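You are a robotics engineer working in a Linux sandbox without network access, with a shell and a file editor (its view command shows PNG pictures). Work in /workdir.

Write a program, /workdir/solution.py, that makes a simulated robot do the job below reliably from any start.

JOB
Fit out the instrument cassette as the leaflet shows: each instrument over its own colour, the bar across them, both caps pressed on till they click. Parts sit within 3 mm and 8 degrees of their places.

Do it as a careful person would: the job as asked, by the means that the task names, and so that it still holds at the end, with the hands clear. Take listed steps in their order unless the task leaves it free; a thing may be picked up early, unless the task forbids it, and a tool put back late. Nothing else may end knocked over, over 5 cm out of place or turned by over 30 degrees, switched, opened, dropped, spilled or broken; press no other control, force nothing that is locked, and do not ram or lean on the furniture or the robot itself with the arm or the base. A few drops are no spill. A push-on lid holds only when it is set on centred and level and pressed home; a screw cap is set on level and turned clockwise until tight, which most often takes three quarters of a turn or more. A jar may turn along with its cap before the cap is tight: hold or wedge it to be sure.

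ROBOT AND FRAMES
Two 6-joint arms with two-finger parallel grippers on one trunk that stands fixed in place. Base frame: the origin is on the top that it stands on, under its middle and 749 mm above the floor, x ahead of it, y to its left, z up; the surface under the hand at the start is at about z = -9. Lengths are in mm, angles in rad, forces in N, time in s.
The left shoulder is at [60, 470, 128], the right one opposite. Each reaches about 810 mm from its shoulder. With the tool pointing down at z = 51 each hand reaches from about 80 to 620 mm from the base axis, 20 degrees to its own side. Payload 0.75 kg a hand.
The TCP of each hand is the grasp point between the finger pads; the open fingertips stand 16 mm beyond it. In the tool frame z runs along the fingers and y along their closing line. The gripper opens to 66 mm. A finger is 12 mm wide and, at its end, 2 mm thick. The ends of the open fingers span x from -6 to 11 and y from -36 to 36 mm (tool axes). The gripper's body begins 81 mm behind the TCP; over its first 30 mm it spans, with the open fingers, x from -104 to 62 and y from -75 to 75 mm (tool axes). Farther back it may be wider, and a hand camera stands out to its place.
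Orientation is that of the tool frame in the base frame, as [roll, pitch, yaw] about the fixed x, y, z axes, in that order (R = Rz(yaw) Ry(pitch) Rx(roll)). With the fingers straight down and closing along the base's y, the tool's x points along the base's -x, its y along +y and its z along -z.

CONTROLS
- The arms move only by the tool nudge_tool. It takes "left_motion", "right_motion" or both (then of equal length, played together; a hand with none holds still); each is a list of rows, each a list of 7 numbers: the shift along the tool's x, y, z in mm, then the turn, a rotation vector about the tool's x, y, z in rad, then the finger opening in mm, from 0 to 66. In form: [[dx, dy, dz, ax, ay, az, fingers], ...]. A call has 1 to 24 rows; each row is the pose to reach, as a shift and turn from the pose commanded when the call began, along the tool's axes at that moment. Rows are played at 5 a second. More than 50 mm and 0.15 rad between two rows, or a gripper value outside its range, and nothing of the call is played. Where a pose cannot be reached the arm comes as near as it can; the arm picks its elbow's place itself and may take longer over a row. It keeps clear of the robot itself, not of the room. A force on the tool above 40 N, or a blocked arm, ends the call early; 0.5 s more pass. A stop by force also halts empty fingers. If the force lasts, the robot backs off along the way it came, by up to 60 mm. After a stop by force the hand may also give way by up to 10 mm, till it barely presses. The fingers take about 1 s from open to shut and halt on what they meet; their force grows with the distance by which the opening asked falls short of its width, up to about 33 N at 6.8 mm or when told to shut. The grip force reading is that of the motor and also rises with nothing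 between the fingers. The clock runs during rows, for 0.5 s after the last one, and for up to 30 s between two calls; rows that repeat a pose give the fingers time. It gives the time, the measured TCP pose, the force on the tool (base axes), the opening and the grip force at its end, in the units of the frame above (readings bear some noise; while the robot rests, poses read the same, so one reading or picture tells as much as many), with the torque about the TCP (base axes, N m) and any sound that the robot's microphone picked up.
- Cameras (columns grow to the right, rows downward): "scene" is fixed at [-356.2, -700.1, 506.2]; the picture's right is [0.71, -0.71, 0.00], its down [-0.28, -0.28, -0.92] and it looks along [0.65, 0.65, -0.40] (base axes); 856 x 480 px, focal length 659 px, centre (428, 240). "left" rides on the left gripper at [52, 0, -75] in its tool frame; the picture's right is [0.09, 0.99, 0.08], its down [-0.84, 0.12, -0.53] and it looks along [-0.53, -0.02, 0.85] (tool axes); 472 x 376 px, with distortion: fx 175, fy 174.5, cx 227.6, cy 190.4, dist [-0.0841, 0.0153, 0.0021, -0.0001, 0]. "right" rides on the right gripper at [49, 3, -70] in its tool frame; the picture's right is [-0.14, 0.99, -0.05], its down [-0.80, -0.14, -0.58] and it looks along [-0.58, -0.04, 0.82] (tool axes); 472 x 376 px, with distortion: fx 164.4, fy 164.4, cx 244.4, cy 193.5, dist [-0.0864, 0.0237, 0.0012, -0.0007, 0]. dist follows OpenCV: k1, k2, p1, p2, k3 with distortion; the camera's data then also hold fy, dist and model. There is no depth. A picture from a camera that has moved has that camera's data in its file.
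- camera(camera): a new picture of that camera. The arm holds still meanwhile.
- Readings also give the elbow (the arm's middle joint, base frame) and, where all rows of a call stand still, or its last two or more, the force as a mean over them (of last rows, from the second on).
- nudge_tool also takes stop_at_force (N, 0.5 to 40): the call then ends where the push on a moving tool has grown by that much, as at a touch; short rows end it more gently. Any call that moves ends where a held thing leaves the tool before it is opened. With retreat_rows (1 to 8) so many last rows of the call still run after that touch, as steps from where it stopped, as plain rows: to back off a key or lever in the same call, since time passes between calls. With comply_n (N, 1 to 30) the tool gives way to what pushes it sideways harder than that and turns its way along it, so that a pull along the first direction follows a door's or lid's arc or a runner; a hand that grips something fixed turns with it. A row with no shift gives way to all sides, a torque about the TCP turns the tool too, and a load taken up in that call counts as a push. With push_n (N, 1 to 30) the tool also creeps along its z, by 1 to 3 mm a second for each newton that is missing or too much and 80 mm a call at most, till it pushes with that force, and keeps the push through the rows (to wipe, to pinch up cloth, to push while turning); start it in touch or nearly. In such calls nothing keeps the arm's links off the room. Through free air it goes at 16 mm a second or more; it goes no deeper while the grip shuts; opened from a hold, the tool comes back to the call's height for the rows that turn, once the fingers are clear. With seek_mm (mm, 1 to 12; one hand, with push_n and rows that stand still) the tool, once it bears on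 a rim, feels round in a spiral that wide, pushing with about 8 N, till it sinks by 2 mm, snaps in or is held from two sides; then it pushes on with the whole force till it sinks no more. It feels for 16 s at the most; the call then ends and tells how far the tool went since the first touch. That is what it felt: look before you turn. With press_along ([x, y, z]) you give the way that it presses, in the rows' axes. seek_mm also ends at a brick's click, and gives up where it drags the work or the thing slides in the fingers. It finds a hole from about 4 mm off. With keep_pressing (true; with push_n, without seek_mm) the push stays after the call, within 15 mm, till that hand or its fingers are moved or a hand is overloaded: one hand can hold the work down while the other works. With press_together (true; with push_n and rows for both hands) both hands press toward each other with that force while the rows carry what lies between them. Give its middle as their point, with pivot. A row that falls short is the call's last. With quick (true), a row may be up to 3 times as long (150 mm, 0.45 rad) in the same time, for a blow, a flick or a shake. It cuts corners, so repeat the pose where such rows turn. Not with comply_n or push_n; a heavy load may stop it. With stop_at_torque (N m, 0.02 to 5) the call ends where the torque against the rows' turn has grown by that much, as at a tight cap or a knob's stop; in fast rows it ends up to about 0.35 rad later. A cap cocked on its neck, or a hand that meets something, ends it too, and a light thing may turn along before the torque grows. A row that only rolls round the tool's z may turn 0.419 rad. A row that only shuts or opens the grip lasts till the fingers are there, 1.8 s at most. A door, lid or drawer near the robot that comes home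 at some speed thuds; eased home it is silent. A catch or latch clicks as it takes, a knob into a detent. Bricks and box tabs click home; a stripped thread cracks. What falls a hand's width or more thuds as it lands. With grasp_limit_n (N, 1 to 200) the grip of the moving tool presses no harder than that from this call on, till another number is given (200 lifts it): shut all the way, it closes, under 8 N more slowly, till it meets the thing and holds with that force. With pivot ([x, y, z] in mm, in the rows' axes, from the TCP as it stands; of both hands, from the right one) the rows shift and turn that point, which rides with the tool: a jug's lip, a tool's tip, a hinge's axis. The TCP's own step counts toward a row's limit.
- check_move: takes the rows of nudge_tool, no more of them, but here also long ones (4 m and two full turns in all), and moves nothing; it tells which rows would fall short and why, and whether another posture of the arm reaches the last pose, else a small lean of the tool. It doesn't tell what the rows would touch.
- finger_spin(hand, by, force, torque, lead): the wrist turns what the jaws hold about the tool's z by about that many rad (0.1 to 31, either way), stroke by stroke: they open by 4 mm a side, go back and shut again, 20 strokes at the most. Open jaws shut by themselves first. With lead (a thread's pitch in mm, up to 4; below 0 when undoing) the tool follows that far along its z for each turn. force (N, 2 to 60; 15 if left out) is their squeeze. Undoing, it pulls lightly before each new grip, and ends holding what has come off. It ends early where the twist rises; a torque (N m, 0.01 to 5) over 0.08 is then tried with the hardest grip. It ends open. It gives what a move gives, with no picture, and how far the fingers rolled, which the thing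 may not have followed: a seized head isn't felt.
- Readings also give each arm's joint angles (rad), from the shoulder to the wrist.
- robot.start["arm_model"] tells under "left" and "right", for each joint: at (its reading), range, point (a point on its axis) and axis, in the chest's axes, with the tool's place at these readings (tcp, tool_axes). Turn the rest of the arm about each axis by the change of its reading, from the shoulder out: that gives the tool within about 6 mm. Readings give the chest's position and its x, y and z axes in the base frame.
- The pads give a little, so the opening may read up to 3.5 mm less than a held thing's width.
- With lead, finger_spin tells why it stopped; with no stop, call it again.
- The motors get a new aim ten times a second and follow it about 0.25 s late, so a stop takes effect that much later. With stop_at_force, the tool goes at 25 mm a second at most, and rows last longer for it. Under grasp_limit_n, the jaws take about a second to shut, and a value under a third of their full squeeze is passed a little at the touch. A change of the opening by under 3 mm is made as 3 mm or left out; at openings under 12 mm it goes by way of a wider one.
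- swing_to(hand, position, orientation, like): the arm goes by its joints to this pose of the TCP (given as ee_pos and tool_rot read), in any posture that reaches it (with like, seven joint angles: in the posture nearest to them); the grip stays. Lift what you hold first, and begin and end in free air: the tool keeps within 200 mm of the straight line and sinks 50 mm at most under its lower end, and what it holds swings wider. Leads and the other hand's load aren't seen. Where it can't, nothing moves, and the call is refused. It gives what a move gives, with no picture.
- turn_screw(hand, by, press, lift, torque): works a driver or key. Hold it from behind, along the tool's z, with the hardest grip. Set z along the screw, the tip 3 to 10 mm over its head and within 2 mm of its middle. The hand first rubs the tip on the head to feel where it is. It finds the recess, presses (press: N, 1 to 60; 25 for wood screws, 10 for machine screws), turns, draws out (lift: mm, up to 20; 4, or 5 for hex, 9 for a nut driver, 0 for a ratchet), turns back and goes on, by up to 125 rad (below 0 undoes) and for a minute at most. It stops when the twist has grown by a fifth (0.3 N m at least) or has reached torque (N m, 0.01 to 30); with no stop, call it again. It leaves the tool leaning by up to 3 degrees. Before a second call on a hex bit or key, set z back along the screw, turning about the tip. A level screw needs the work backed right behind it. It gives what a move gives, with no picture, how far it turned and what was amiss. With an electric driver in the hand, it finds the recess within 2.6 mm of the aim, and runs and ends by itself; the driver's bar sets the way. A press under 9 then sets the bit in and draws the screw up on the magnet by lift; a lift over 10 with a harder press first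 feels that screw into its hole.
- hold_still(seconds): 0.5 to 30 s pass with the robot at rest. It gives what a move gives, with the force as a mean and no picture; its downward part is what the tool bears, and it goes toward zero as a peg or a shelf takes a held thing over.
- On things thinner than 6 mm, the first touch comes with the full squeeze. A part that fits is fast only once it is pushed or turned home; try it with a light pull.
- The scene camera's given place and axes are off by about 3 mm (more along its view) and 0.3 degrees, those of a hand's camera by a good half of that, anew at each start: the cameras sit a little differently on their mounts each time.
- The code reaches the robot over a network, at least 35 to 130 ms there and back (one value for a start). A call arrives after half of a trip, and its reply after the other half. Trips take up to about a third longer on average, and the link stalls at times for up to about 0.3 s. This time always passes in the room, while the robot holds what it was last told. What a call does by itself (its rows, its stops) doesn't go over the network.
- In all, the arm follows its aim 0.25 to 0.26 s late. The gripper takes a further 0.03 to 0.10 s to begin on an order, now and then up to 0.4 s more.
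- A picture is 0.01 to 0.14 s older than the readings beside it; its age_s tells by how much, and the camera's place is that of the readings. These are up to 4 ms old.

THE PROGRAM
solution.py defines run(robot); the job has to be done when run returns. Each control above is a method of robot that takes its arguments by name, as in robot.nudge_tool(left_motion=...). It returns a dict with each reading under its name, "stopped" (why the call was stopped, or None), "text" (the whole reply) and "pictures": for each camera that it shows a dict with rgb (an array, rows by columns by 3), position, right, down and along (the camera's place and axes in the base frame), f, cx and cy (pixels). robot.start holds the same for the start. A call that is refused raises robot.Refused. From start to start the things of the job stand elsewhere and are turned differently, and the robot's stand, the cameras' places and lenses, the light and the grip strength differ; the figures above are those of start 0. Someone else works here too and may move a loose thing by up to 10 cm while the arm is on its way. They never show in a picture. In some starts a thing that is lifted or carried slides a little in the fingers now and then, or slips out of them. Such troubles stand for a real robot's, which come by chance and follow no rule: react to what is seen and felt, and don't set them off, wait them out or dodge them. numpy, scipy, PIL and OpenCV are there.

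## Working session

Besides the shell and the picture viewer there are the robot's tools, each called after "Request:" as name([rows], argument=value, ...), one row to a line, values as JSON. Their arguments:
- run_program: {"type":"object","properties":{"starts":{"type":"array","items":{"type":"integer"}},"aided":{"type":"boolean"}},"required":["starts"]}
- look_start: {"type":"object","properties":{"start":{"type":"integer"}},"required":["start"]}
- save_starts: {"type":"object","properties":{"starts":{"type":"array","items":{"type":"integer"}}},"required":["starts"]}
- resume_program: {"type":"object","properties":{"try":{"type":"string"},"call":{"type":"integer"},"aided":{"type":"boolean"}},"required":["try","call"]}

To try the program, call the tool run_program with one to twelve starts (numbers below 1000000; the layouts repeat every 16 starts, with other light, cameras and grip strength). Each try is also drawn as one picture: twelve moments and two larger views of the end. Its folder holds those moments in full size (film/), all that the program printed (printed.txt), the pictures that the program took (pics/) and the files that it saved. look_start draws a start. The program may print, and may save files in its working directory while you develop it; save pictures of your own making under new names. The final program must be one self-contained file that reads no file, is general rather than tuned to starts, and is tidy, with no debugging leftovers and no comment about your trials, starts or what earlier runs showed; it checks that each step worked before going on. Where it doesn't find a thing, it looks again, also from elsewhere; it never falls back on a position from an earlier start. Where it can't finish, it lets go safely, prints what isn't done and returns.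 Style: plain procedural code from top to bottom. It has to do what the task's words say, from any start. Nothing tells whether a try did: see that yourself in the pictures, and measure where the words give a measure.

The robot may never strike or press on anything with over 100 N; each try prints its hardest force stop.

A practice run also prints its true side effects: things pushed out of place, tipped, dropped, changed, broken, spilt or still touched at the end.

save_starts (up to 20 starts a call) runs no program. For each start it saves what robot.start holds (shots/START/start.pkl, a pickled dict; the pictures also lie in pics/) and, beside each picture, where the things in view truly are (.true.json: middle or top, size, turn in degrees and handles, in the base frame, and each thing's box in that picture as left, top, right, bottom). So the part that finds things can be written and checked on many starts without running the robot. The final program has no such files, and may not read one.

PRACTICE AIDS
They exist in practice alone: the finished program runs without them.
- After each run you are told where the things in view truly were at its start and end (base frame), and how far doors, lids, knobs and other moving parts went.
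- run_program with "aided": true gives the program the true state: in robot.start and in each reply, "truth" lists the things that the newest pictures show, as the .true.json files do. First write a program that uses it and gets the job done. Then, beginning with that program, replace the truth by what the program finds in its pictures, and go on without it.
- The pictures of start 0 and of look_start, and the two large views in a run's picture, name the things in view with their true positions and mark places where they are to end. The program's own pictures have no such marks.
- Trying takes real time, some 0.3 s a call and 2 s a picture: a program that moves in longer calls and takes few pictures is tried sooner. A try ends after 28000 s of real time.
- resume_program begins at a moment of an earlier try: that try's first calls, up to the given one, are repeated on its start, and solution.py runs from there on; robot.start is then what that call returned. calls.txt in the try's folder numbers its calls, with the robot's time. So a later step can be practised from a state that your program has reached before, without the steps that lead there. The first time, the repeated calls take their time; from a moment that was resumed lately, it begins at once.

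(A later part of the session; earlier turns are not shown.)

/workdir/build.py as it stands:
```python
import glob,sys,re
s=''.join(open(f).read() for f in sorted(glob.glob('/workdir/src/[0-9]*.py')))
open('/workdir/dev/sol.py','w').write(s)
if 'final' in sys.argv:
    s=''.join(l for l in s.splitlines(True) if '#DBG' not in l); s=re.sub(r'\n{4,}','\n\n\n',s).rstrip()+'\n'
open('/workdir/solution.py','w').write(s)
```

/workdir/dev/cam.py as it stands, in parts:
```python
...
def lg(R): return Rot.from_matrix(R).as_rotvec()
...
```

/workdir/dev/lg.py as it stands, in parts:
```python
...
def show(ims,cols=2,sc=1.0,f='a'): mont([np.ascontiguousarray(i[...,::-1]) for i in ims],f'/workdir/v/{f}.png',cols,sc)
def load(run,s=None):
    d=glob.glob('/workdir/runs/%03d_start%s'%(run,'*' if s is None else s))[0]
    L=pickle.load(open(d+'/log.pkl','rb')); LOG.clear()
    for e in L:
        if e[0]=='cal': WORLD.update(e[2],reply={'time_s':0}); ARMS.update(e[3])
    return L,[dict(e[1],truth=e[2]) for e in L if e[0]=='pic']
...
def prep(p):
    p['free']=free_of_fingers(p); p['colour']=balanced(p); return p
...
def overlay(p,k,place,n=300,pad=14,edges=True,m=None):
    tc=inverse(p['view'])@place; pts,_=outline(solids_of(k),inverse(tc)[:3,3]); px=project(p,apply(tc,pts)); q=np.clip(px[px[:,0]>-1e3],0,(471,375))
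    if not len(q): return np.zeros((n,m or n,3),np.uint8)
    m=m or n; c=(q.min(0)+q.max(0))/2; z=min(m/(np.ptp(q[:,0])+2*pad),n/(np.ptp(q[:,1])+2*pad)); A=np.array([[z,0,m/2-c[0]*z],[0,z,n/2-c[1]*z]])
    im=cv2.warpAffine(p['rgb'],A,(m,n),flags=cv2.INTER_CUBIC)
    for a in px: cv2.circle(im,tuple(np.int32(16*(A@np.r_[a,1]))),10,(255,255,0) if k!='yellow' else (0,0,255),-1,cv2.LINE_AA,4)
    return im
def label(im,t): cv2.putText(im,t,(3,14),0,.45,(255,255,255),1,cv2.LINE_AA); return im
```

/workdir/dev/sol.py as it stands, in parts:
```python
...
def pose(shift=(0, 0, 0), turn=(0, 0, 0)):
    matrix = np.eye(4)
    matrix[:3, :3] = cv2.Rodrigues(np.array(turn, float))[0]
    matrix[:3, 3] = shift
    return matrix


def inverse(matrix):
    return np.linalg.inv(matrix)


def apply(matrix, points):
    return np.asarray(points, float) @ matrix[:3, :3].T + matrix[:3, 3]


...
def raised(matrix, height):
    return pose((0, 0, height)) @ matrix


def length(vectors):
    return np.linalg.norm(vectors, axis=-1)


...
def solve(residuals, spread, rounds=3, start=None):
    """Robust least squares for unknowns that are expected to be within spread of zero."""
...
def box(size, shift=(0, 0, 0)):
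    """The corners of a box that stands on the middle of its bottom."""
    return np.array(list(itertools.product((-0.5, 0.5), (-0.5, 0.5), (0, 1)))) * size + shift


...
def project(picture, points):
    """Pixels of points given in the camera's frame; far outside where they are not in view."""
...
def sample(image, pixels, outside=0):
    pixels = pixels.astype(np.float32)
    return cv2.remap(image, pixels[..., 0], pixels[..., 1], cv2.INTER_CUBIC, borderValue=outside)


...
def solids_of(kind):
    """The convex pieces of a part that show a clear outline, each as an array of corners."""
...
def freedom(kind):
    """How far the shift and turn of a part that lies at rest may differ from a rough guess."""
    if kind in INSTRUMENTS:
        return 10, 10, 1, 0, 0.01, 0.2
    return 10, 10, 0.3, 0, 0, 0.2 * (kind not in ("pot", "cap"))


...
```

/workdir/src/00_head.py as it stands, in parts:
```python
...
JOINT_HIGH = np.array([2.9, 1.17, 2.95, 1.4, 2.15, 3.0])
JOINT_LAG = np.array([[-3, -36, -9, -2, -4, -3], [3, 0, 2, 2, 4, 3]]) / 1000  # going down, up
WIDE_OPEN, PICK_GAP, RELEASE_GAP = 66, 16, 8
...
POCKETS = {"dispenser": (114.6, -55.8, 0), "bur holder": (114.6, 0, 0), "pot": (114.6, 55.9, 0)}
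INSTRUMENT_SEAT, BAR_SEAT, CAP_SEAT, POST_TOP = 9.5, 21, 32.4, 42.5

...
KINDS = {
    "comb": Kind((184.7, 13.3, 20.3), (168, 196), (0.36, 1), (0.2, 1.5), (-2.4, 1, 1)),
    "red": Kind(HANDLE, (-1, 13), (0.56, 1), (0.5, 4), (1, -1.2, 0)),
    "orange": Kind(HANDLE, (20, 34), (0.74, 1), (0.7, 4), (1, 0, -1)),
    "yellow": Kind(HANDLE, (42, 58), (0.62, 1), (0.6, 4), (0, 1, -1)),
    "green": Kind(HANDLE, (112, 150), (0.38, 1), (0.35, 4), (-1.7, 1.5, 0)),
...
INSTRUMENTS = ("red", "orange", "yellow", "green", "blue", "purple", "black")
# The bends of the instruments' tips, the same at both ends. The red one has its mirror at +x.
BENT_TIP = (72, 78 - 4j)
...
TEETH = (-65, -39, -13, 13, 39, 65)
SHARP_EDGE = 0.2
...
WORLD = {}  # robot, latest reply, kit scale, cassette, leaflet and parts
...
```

```bash
cd /workdir && cat > dev/e1.py <<'E'
from lg import *
L,P=load(17); M=[e for e in L if e[0]=='move']
X=[(1000*(b[2]-a[2]),1000*(b[3]-a[3]),1000*(b[2]-b[3]),b[1]) for a,b in zip(M,M[1:]) if a[1]==b[1]]
K=[i for i,x in enumerate(X) if abs(x[0][[0,2,3,4,5]]).max()<1e-3 and x[0][1]>1]
D=np.array([X[i][1] for i in K]); print(len(K),D.mean(0),D.std(0))
i=K[3]
for x in X[i-26:i+1]: print(*[' '.join('%5.1f'%v for v in a)+' |' for a in x[:3]])
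E
cd dev && python3 e1.py | head -50
```

```text
35 [-0.3   9.96  1.81 -0.39 -2.53 -0.06] [1.54 5.16 6.25 2.05 7.05 3.49]
  0.0  29.7   0.0   0.0   0.0   0.0 |   2.9   8.5   0.4   0.6  -6.4   1.3 |   2.0  -2.0  -8.1  -0.6  -0.5   5.4 |
-103.2 -48.5 -125.5  32.4 -71.0 601.5 | -99.8  -4.6 -118.8  28.9 -66.0 600.3 |  -1.4 -45.9 -14.7   3.0  -5.5   6.6 |
  0.3  52.3  59.6   6.0 -58.0 -31.9 |  -1.4   6.5  52.8   6.0 -64.2 -24.6 |   0.2   0.0  -7.9   3.0   0.6  -0.8 |
  5.7  11.3  10.9   2.8 -20.7  -6.8 |   1.9  11.3  11.7   3.5 -24.0  -3.0 |   4.0   0.0  -8.6   2.3   3.9  -4.6 |
 -0.2   7.9   0.3   1.7 -12.5  -5.9 |   2.2  14.7   1.0  -0.3  -3.3  -4.3 |   1.6  -6.8  -9.3   4.3  -5.3  -6.3 |
 -5.6 -38.8  -0.7   0.6  -1.3  -0.6 |  -2.8   1.2  -0.6   4.6  -7.1  -8.1 |  -1.2 -46.8  -9.3   0.3   0.5   1.2 |
  0.4  -1.8  -0.0  -3.9   8.1   9.9 |  -0.9  -1.7  -0.4  -3.2   5.8  10.5 |   0.1 -46.9  -9.0  -0.4   2.9   0.6 |
  5.4  -1.2   0.4   0.2  -7.0  -7.7 |   1.4  -1.7   0.7  -0.3  -1.7  -3.0 |   4.1 -46.5  -9.4   0.2  -2.4  -4.1 |
 -0.1  -0.7  -0.4   0.6  -0.8  -0.4 |   0.8  -0.0   0.1  -0.0   0.2  -0.4 |   3.2 -47.1  -9.8   0.8  -3.4  -4.1 |
 -0.9  -0.6  -0.5   0.6   0.5  -0.8 |   0.1   0.1  -0.1   0.1  -0.1   0.0 |   2.2 -47.8 -10.2   1.3  -2.8  -4.9 |
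 -4.7  -0.7  -0.4   0.5  -0.9  -0.8 |  -0.1  -0.3  -0.5   0.0  -0.6   0.1 |  -2.4 -48.2 -10.0   1.8  -3.2  -5.7 |
 -0.9  48.1  15.6   2.7 -12.1  -3.6 |  -2.6   2.3  11.7   1.4 -19.4  -9.5 |  -0.7  -2.5  -6.1   3.1   4.1   0.2 |
  6.5 -83.6 -86.2 -15.4 116.8  48.2 |   5.6 -49.5 -65.5 -13.4 107.0  47.2 |   0.2 -36.5 -26.8   1.1  13.9   1.2 |
 -5.9  62.3  52.8   8.8 -65.4 -28.5 |  -1.0  22.9  32.6   3.4 -51.3 -20.8 |  -4.7   2.9  -6.6   6.6  -0.3  -6.5 |
 -1.0  11.5  14.2   4.3 -22.7  -9.8 |  -3.2  16.0   8.7   8.6 -21.0 -14.1 |  -2.6  -1.5  -1.1   2.3  -2.0  -2.2 |
  0.3   4.4   7.6  -0.2 -10.4  -3.1 |  -1.0   5.6   7.5   2.2 -10.8  -4.7 |  -1.3  -2.8  -0.9  -0.1  -1.7  -0.6 |
  0.0  15.0  -0.0   0.0   0.0   0.0 |   0.2  15.5   0.5  -1.7  -1.4   0.2 |  -1.6  -3.3  -1.4   1.7  -0.3  -0.7 |
  5.3 -89.6 -79.7 -12.4 101.9  40.7 |   4.4 -40.4 -77.4 -10.3 101.8  44.0 |  -0.6 -52.5  -3.8  -0.4  -0.2  -4.0 |
 -5.5  60.8  58.2   9.3 -68.2 -26.8 |  -1.9  14.4  45.4   3.1 -55.6 -23.2 |  -4.2  -6.1   9.0   5.7 -12.8  -7.6 |
 -0.5   7.8  19.6   3.7 -27.3 -10.6 |  -1.4   6.3  22.4   3.6 -26.3 -11.2 |  -3.3  -4.7   6.2   5.8 -13.8  -7.1 |
 -0.1   3.9   8.2   1.9 -13.1  -4.8 |  -0.4   3.9  12.4   1.8 -23.2  -9.7 |  -3.0  -4.7   1.9   5.9  -3.8  -2.2 |
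  0.0 -20.7  -6.8   0.0   0.0   0.0 |  -0.5  -0.1   1.8   0.4  -3.9  -0.1 |  -2.5 -25.2  -6.7   5.5   0.2  -2.1 |
  5.6   0.0   0.0   0.0   6.0   4.0 |   0.4  -0.0   0.4   0.9   0.0  -0.0 |   2.7 -25.2  -7.1   4.6   6.2   1.9 |
  0.8   0.0  -0.0   0.0   0.8   0.9 |   2.2  -0.1   0.1   0.2   0.5   2.7 |   1.3 -25.0  -7.2   4.4   6.5  -0.0 |
 -6.0   0.0  -0.0  -0.0   0.3  -6.1 |  -0.7  -0.2   0.0   0.0  -0.0   0.4 |  -4.1 -24.9  -7.2   4.4   6.8  -6.5 |
 -0.8   0.0  -0.0   0.0   0.3  -0.8 |  -1.1   0.4  -0.4  -0.7   1.2  -0.3 |  -3.8 -25.3  -6.8   5.1   5.9  -7.0 |
  0.0  32.3   0.0   0.0   0.0  -0.0 |  -2.4   8.1   2.1   6.0   0.9  -7.9 |  -1.4  -1.1  -8.9  -0.9   5.0   0.8 |
```

```bash
cd /workdir && python3 build.py && cd dev && cat > e2.py <<'E'
from lg import *
ims=[]
for r,s in ((13,0),(14,3),(14,6)):
    L,P=load(r,s); P={p['id']:p for p in P}
    for k in ('dispenser','cap'):
        F=[e for e in L if e[0]=='fit' and e[2]==k]
        for st,i in (('over',0),('near',0),('held',0),('held',2)):
            G=[e for e in F if e[4]==st]
            if len(G)<=i: ims.append(np.zeros((180,180,3),np.uint8)); continue
            e=G[i]; p=P[e[1]]; p=dict(p,rgb=np.clip(p['rgb']*(140/np.median(p['rgb'][:220])),0,255).astype(np.uint8))
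            ims.append(label(overlay(p,e[2],e[3],180,pad=12 if st=='over' else 25),'%d %s'%(e[1],st)))
show(ims,8)
E
rm -f ../v/a.png; python3 e2.py | head
```

```text
(no output)
```

View /workdir/v/a.png

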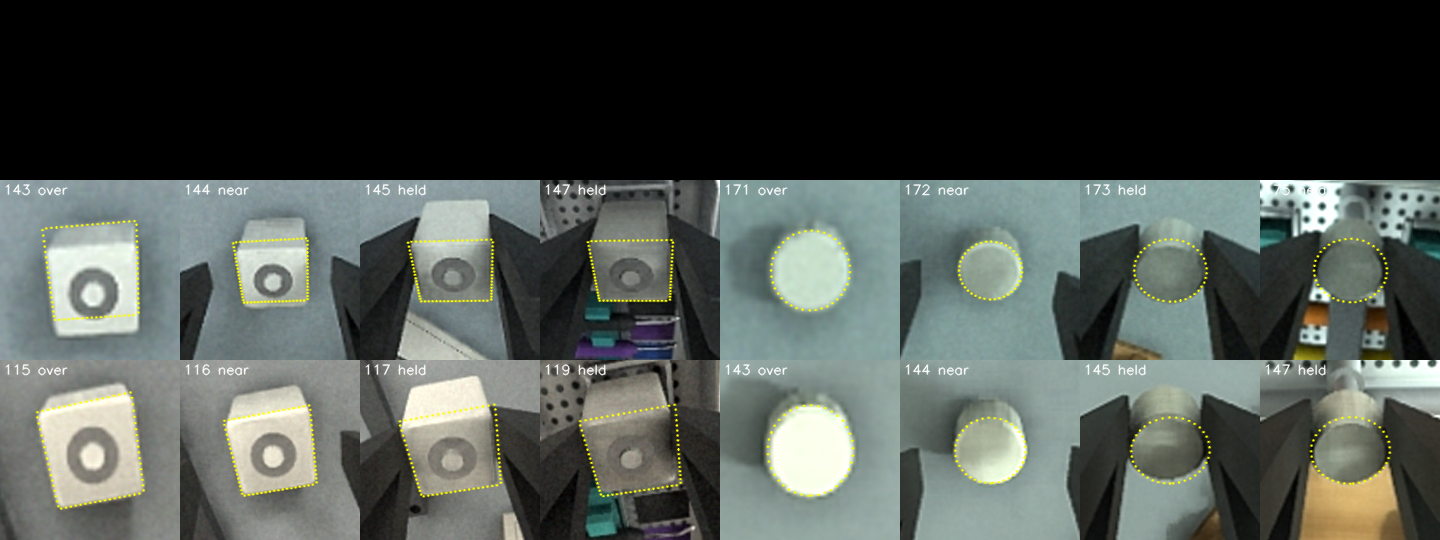

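```bash
cd /workdir && cat dev/c3.py dev/c5.py && cp -r src /tmp/src_v1 && cat > src/55_outline.py <<'E'
# ---------------------------------------------------------------- measuring a part

def circle(radius, x=0, z=0):
    ring = radius * np.exp(2j * np.pi * np.arange(24) / 24)
    return np.c_[x + ring.real, ring.imag, np.full(24, z)]


def shape_of(kind):
    """The corners of a part's convex pieces, and those of the rims that show on its top."""
    size, rims = KINDS[kind].size, []
    if kind in INSTRUMENTS:
        sections = (-54, 2.5), (-47, 5.5), (47, 5.5), (54, 2.5)
        solids = [np.vstack([circle(radius, 5.5, x)[:, ::-1] for x, radius in sections])]
    elif kind == "comb":
        teeth = [(x, 13, 8) for x in TEETH] + [(x, 7.8, 3) for x in (-88.4, 88.4)]
        solids = [box((*size[:2], 9.3))] + [
            np.vstack([box((foot, size[1], 17), (x, 0, 0)), box((top, *size[1:]), (x, 0, 0))])
            for x, foot, top in teeth]
    elif kind == "pot":
        solids = [np.vstack([circle(14.2, z=1), circle(14.2, z=32)])]
    elif kind == "cap":
        solids, rims = [np.vstack([circle(9.5), circle(9.5, z=15)])], [circle(9.3, z=15)]
    elif kind == "dispenser":
        solids, rims = [box(size)], [box((26.5, 26.5, 0), (0, 0, 31)), circle(6.5, z=31)]
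    else:
        solids, rims = [box(size)], [circle(4.3, x, size[2]) for x in (-104, 104) if kind == "bar"]
    return [[corners * WORLD["scale"] for corners in group] for group in (solids, rims)]


def outline(kind, place, eye):
    """Points on a part's edges as seen from eye, the edges' directions, and which are on rims."""
    def shadow(points):
        offsets = apply(place, points) - eye
        return offsets[:, :2] @ (1, 1j) * (place[2, 3] - eye[2]) / np.minimum(offsets[:, 2], -1)

    solids, rims = shape_of(kind)
    rims = [rim for rim in rims if apply(inverse(place), eye)[2] > rim[0, 2] + 30]
    borders, points, directions = [], [], []
    for corners in solids + rims:
        flat = shadow(corners)
        border = corners[cv2.convexHull(np.float32([flat.real, flat.imag]).T, returnPoints=False)[:, 0]]
        sides = np.roll(border, -1, axis=0) - border
        starts = np.r_[0, np.cumsum(length(sides))]
        spots = np.arange(0.7, starts[-1], 1.5)
        index = np.searchsorted(starts, spots) - 1
        directions.append(sides[index] / length(sides[index])[:, None])
        points.append(border[index] + directions[-1] * (spots - starts[index])[:, None])
        borders.append(shadow(border))
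    on_rim = np.concatenate([np.full(len(group), i >= len(solids)) for i, group in enumerate(points)])
    points, directions = np.vstack(points), np.vstack(directions)
    outside = shadow(points) - 0.8j * np.exp(1j * np.angle(shadow(points + directions) - shadow(points)))
    shows = np.ones(len(points), bool)
    for border in borders[:len(solids)]:
        shows &= np.any(((outside[:, None] - border) * (np.roll(border, -1) - border).conj()).imag < 0, axis=1)
    shows |= on_rim
    return points[shows], directions[shows], on_rim[shows]


def find_edges(picture, kind, place, reach, floor):
    """For the points on a part's edges that are in view above floor, the best match in reach."""
    to_camera = inverse(picture["view"]) @ place
    points, directions, on_rim = outline(kind, place, picture["view"][:3, 3])
    pixels = project(picture, apply(to_camera, points))
    normals = (project(picture, apply(to_camera, points + 0.1 * directions)) - pixels)[:, ::-1] * (-1, 1)
    normals /= length(normals)[:, None] + 1e-9
    span = np.maximum(reach * picture["f"] / length(apply(to_camera, points)), 1.5)[:, None]
    steps = np.arange(-np.ceil(span.max()) - 1.5, np.ceil(span.max()) + 2, 0.5)
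    lines = pixels[:, None] + normals[:, None] * steps[:, None]
    colours, free = sample(picture["colour"], lines), sample(picture["free"], lines) > 0.9

    # Coloured parts stand out in a known way. At rims and round white parts any change counts.
    profile, shades = colours @ KINDS[kind].contrast, np.log(np.maximum(colours, 0) + 0.2) @ SHADES
    any_change = on_rim[:, None] | (kind in WHITE)
    drop = np.where(any_change, length(shades[:, :-3] - shades[:, 3:]), profile[:, :-3] - profile[:, 3:])
    drop, steps = drop * (free[:, :-3] & free[:, 3:]), steps[:-3] + 0.75
    best = (drop / (1 + (steps / span) ** 4))[:, 1:-1].argmax(1) + 1
    before, peak, after = (drop[np.arange(len(best)), best + i] for i in (-1, 0, 1))
    offsets = steps[best] + np.clip(0.25 * (after - before) / (abs(2 * peak - before - after) + 1e-9), -0.5, 0.5)
    seen = np.all(free[:, len(steps) // 2 - 1:len(steps) // 2 + 4], axis=1) & (points[:, 2] > floor)
    return {"picture": picture, "points": points[seen], "normals": normals[seen], "strength": peak[seen],
            "pixels": (pixels + normals * offsets[:, None])[seen], "at_end": abs(directions[seen, 0]) < 0.95}


def fit_part(pictures, kind, place, spread, reaches=(6, 3, 1.5), frame=None, floor=-1):
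    """Fit a part's pose, free by spread about a frame (its own by default), to its edges.

    Returns the pose and its support: the share of the edges in view that show sharply.
    """
    frame = place if frame is None else frame
    offset, x = inverse(frame) @ place, np.zeros(7)
    for reach in reaches:
        edges = [find_edges(picture, kind, place, reach, floor) for picture in pictures]
        weights = np.clip(np.concatenate([edge["strength"] for edge in edges]) / SHARP_EDGE, 0.01, 1)
        if len(weights) < 12:
            return place, 0

        def misfit(x):
            moved, misses = frame @ pose(x[:3], x[3:6]) @ offset, []
            for edge in edges:
                pixels = project(edge["picture"], apply(inverse(edge["picture"]["view"]) @ moved, edge["points"]))
                misses.append(((pixels - edge["pixels"]) * edge["normals"]).sum(1) + x[6])
            return np.concatenate(misses) * weights / 0.4

        x = solve(misfit, np.r_[spread, 0.1] + 1e-6, 3, x)
        place = frame @ pose(x[:3], x[3:6]) @ offset
    sharp = weights ** 2 * (abs(misfit(x)) < 2.2 * weights)
    at_end = np.concatenate([edge["at_end"] for edge in edges])
    WORLD["edges"] = edges, x, misfit(x)  #DBG
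    return place, np.mean([sharp[group].sum() / (group.sum() + 1) for group in (at_end, ~at_end)])


E
python3 - <<'E'
f='/workdir/src/00_head.py'; s=open(f).read()
s=s.replace('''# The bends of''','''WHITE = ("dispenser", "cap")
SHADES = np.array([(0.5, 2), (0.5, 0), (0.5, -2)])  # from red, green and blue to light and warmth
# The bends of''').replace("9.5, 21, 32.4, 42.5","9.5, 21, 34, 42.5")
s=s.replace("[[-3, -36, -9, -2, -4, -3], [3, 0, 2, 2, 4, 3]]","[[-1.5, -36, -14, -2, -6, -3], [1.5, -1, 2, 2, 5, 3]]")
open(f,'w').write(s)
f='/workdir/dev/lg.py'; s=open(f).read()
s=s.replace("pts,_=outline(solids_of(k),inverse(tc)[:3,3])","pts=outline(k,place,p['view'][:3,3])[0]")
open(f,'w').write(s)
E
python3 build.py; cd dev; cat > e2.py <<'E'
from lg import *
ims=[]
for r,s in ((14,3),(14,6)):
    L,P=load(r,s); P={p['id']:p for p in P}
    for k in ('dispenser','cap'):
        F=[e for e in L if e[0]=='fit' and e[2]==k]
        for st,i in (('over',0),('near',0),('held',0),('held',2)):
            e=[e for e in F if e[4]==st][i]; p=prep(P[e[1]])
            if st=='held':
                p['free'][:]=1; pl,sup=fit_part([p],k,e[3],(1.5,.5,.3,.05,.003,.02*(k!='cap')),(3,1.5,1),p['tool']@pose((0,0,10)))
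            else: pl,sup=fit_part([p],k,raised(e[3],-e[3][2,3]),freedom(k))
            print(e[1],k,st,WORLD['edges'][1],round(sup,2),np.median(abs(WORLD['edges'][2])).round(2))
            p=dict(p,rgb=np.clip(p['rgb']*(140/np.median(p['rgb'][:220])),0,255).astype(np.uint8))
            ims.append(label(overlay(p,e[2],pl,180,pad=8 if st=='over' else 14),'%d %s'%(e[1],st)))
show(ims,8)
E
rm -f ../v/a.png; python3 e2.py | head -20
```

```text
from lg import *
import lay
NM={'instrument comb':'comb','hold-down bar':'bar','bar cap':'cap','dappen pot':'pot','pellet dispenser':'dispenser','bur holder':'bur holder'}
def kind(t): return NM.get(t['name'],t['name'].split()[0])
if __name__=='__main__':
  ims=[]
  for r,s in SURV:
    L,P=load(r,s); T=truth(P)+lay.layout(s); S=[prep(p) for p in P[-14:]]
    w=[e for e in L if e[0]=='leaf']; w=w[0][2] if w else [[(x,y,0) for x in(520,800) for y in (-250,170)]]
    t0=time.time()
    F=spot_parts(S,list(KINDS)+['comb','cap'],(10,-560),(720,720),list(w)+[apply(WORLD['cassette'],box((300,190,40)))])
    print(s,'%.1fs'%(time.time()-t0),len(F),'err',[round(min([length(p[:2,3]-t['centre'][:2]) for t in T if kind(t)==k] or [-1])) for k,p in F])
    N=[e[2].replace('bur ','').split()[1:] for e in LOG if e[0]=='note']
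    print('   ',' | '.join(n[0][:3]+' '+' '.join(a[1:4] if i==0 else a[1:] for i,a in enumerate(n[1:]) if float(a[:4])>.25 or i==0) for n in N[1:]))
from lg import *
import lay
from c3 import kind
P=old6(); T=lay.layout(0)+truth(load(10,0)[1]); load(11); ims=[]
for i,k in ((10,'dispenser'),(9,'dispenser'),(8,'dispenser'),(15,'cap'),(16,'cap'),(7,'pot'),(9,'pot'),(12,'pot'),(8,'bur holder'),(7,'bur holder'),(11,'bur holder'),(3,'comb'),(4,'comb'),(5,'comb'),(0,'comb'),(11,'bar'),(12,'bar'),(13,'bar'),(14,'bar'),(18,'purple'),(18,'yellow'),(19,'black'),(23,'black'),(21,'orange'),(25,'orange'),(20,'red'),(20,'green'),(19,'blue')):
    p=prep(P[i]); t=min([t for t in T if kind(t)==k],key=lambda t:length(p['tool'][:2,3]-t['centre'][:2]))
    ins=k in INSTRUMENTS; pl=at(*t['centre'][:2],t['yaw']+90*ins,RACK_HEIGHT*ins); t0=time.time()
    q,s=fit_part([p],k,pl,(10,10,0,0,0,.2 if k not in('cap','pot') else 0)); e,x,m=WORLD['edges']; t0=time.time()-t0
    q2,s2=fit_part([p],k,q,(10,10,3,0,0,.2 if k not in('cap','pot') else 0))
    print(i,k,q[:2,3],'%.1f'%np.degrees(yaw_of(q)),'sup %.2f swell %.2f edge %.2f rms %.2f %.0fms'%(s,x[6],np.median(e[0][4]),np.median(abs(m))*.4,t0*1e3),'zfree %.1f %.2f'%(q2[2,3],s2))
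    ims.append(label(overlay(p,k,q,240),'%d %s'%(i,k)))
show(ims,7)
143 dispenser over [ 5.65 -0.01 -0.51  0.   -0.    0.    0.05] 0.87 0.62
144 dispenser near [ 4.58 -0.22 -0.44  0.   -0.   -0.    0.14] 0.82 0.8
145 dispenser held [-0.86  0.68  1.45 -0.02 -0.01 -0.08  0.01] 0.62 1.47
147 dispenser held [-0.77 -0.05  1.27 -0.03 -0.01 -0.03 -0.09] 0.76 0.83
171 cap over [ 0.14 -0.08  0.03  0.   -0.    0.    0.08] 0.92 0.44
172 cap near [-0.23 -0.03  0.1   0.   -0.   -0.    0.14] 0.89 0.75
173 cap held [-0.51 -0.1   0.17  0.02  0.   -0.   -0.18] 0.69 1.04
175 cap held [-0.09 -0.37  0.64 -0.04  0.   -0.   -0.38] 0.58 1.26
115 dispenser over [ 0.53 -0.07 -1.   -0.   -0.    0.01  0.23] 0.71 1.16
116 dispenser near [ 1.53 -0.08 -1.25 -0.   -0.    0.01  0.33] 0.69 1.5
117 dispenser held [-1.85 -0.49  2.74 -0.    0.03 -0.05 -0.13] 0.43 2.43
119 dispenser held [-0.52 -0.21  0.58 -0.04  0.05 -0.02 -0.14] 0.39 2.33
143 cap over [-0.11 -0.16  0.19 -0.   -0.   -0.    0.32] 0.93 0.4
144 cap near [-0.01  0.    0.3   0.   -0.    0.    0.29] 0.9 0.62
145 cap held [ 0.77 -0.82  0.72  0.01  0.   -0.   -0.29] 0.45 1.63
147 cap held [-0.19 -0.21  0.43  0.01  0.01  0.   -0.37] 0.5 1.62
```

View /workdir/v/a.png

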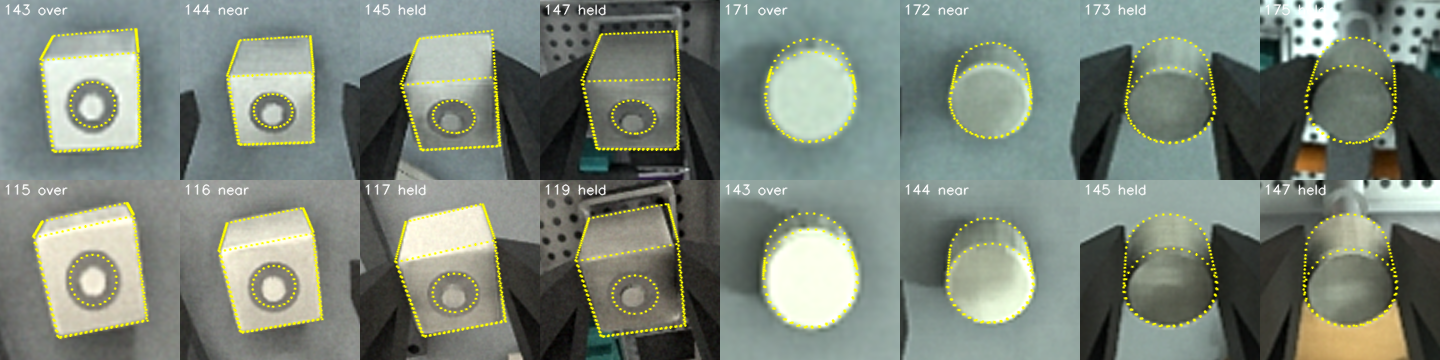

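```bash
cd /workdir && python3 - <<'E'
f='/workdir/src/55_outline.py'; s=open(f).read()
s=s.replace('''        starts = np.r_[0, np.cumsum(length(sides))]
        spots = np.arange(0.7, starts[-1], 1.5)
        index = np.searchsorted(starts, spots) - 1
        directions.append(sides[index] / length(sides[index])[:, None])
        points.append(border[index] + directions[-1] * (spots - starts[index])[:, None])
''','''        starts = np.r_[0, np.cumsum(abs(shadow(border + sides) - shadow(border)))]
        spots = np.interp(np.arange(0.7, starts[-1], max(1.5, starts[-1] / 400)), starts, range(len(starts)))
        index = spots.astype(int)
        directions.append(sides[index] / length(sides[index])[:, None])
        points.append(border[index] + sides[index] * (spots - index)[:, None])
''')
open(f,'w').write(s)
E
python3 build.py; cd dev; cat > e3.py <<'E'
from lg import *
import sol
D={'dispenser':[],'cap':[],'bur holder':[],'pot':[]}
for r,s in ((14,3),(14,6)):
    L,P=load(r,s); P={p['id']:p for p in P}
    for e in L:
        if e[0]=='fit' and e[2] in D and e[4] in('over','near','held'):
            p=prep(P[e[1]]); 
            if e[4]=='held': p['free'][:]=1
            pl=e[3] if e[4]=='held' else raised(e[3],-e[3][2,3])
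            sp=(3,3,3,.05,.02,.05) if e[4]=='held' else (10,10,.01,0,0,.1)
            D[e[2]].append((p,fit_part([p],e[2],pl,sp)[0],sp,WORLD['scale'],e[4]))
def shp(k,v):
    if k=='dispenser': return [np.vstack([box((v[0],v[0],0)),box((v[3],v[3],0),(0,0,v[1]))])],[box((v[3]-.3,v[3]-.3,0),(0,0,v[1])),circle(v[2],z=v[1])]
    if k=='cap': return [np.vstack([circle(v[0]),circle(v[2],z=v[1])])],[circle(v[2],z=v[1])]
    if k=='pot': return [np.vstack([circle(v[0],z=.5),circle(v[2],z=v[1])])],[]
    return [box(v[:3])],[]
for k,v in (('dispenser',[27,31,7.5,27]),('cap',[9.5,15,9.5]),('pot',[14.2,32,14.2]),('bur holder',[35.4,20.2,27.5])):
    def ev(v,full=False):
        o=[]
        for p,pl,sp,sc,st in D[k]:
            sol.shape_of=lambda kind:[[c*sc for c in g] for g in shp(k,v)]
            q,su=fit_part([p],k,pl,sp,(2,1.2)); o.append((su,WORLD['edges'][1][6],q[2,3]-pl[2,3]))
        return np.array(o).T if full else np.mean(o,0)[0]
    v=np.array(v,float); b=ev(v); print(k,round(b,3))
    for st in (.6,.3):
        for j in range(len(v)):
            for d in (st,-st):
                while True:
                    w=v.copy(); w[j]+=d; c=ev(w)
                    if c>b+.002: v,b=w,c
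                    else: break
    print(v,round(b,3)); print(ev(v,True)[:2])
E
python3 e3.py | head -30
```

```text
dispenser 0.665
[25.8 31.3  7.5 26.4] 0.708
[[ 0.98  0.96  0.58  0.48  0.72  0.53  0.97  0.93  0.87  0.7   0.46  0.31]
 [ 0.24  0.36  0.18  0.18  0.14 -0.06  0.46  0.55  0.5   0.33  0.26  0.04]]
cap 0.673
[10.1 15.6  9.5] 0.737
[[ 0.89  0.87  0.72  0.61  0.2   0.21  0.9   0.77  0.8   0.83  0.87  0.87  0.91  0.85  0.85  0.87  0.88  0.88  0.96  0.74  0.78  0.32  0.37  0.73]
 [-0.04 -0.07 -0.02 -0.05  0.04  0.05 -0.09  0.   -0.08 -0.11 -0.05 -0.12  0.05  0.07 -0.04 -0.03 -0.03 -0.02  0.08 -0.29 -0.01  0.01  0.02 -0.02]]
pot 0.743
[13.6 32.  14.2] 0.748
[[ 0.95  0.96  0.75  0.86  0.81  0.75  0.84  0.81  0.7   0.68  0.52  0.34]
 [ 0.08  0.08  0.04  0.08  0.05  0.01  0.07  0.11  0.06  0.06 -0.02  0.02]]
bur holder 0.716
[34.8 20.8 28.1] 0.74
[[ 0.98  0.97  0.91  0.72  0.61  0.52  0.93  0.87  0.71  0.59  0.54  0.54]
 [-0.03 -0.14 -0.14 -0.06  0.   -0.06 -0.15 -0.05 -0.08 -0.07 -0.04 -0.04]]
```

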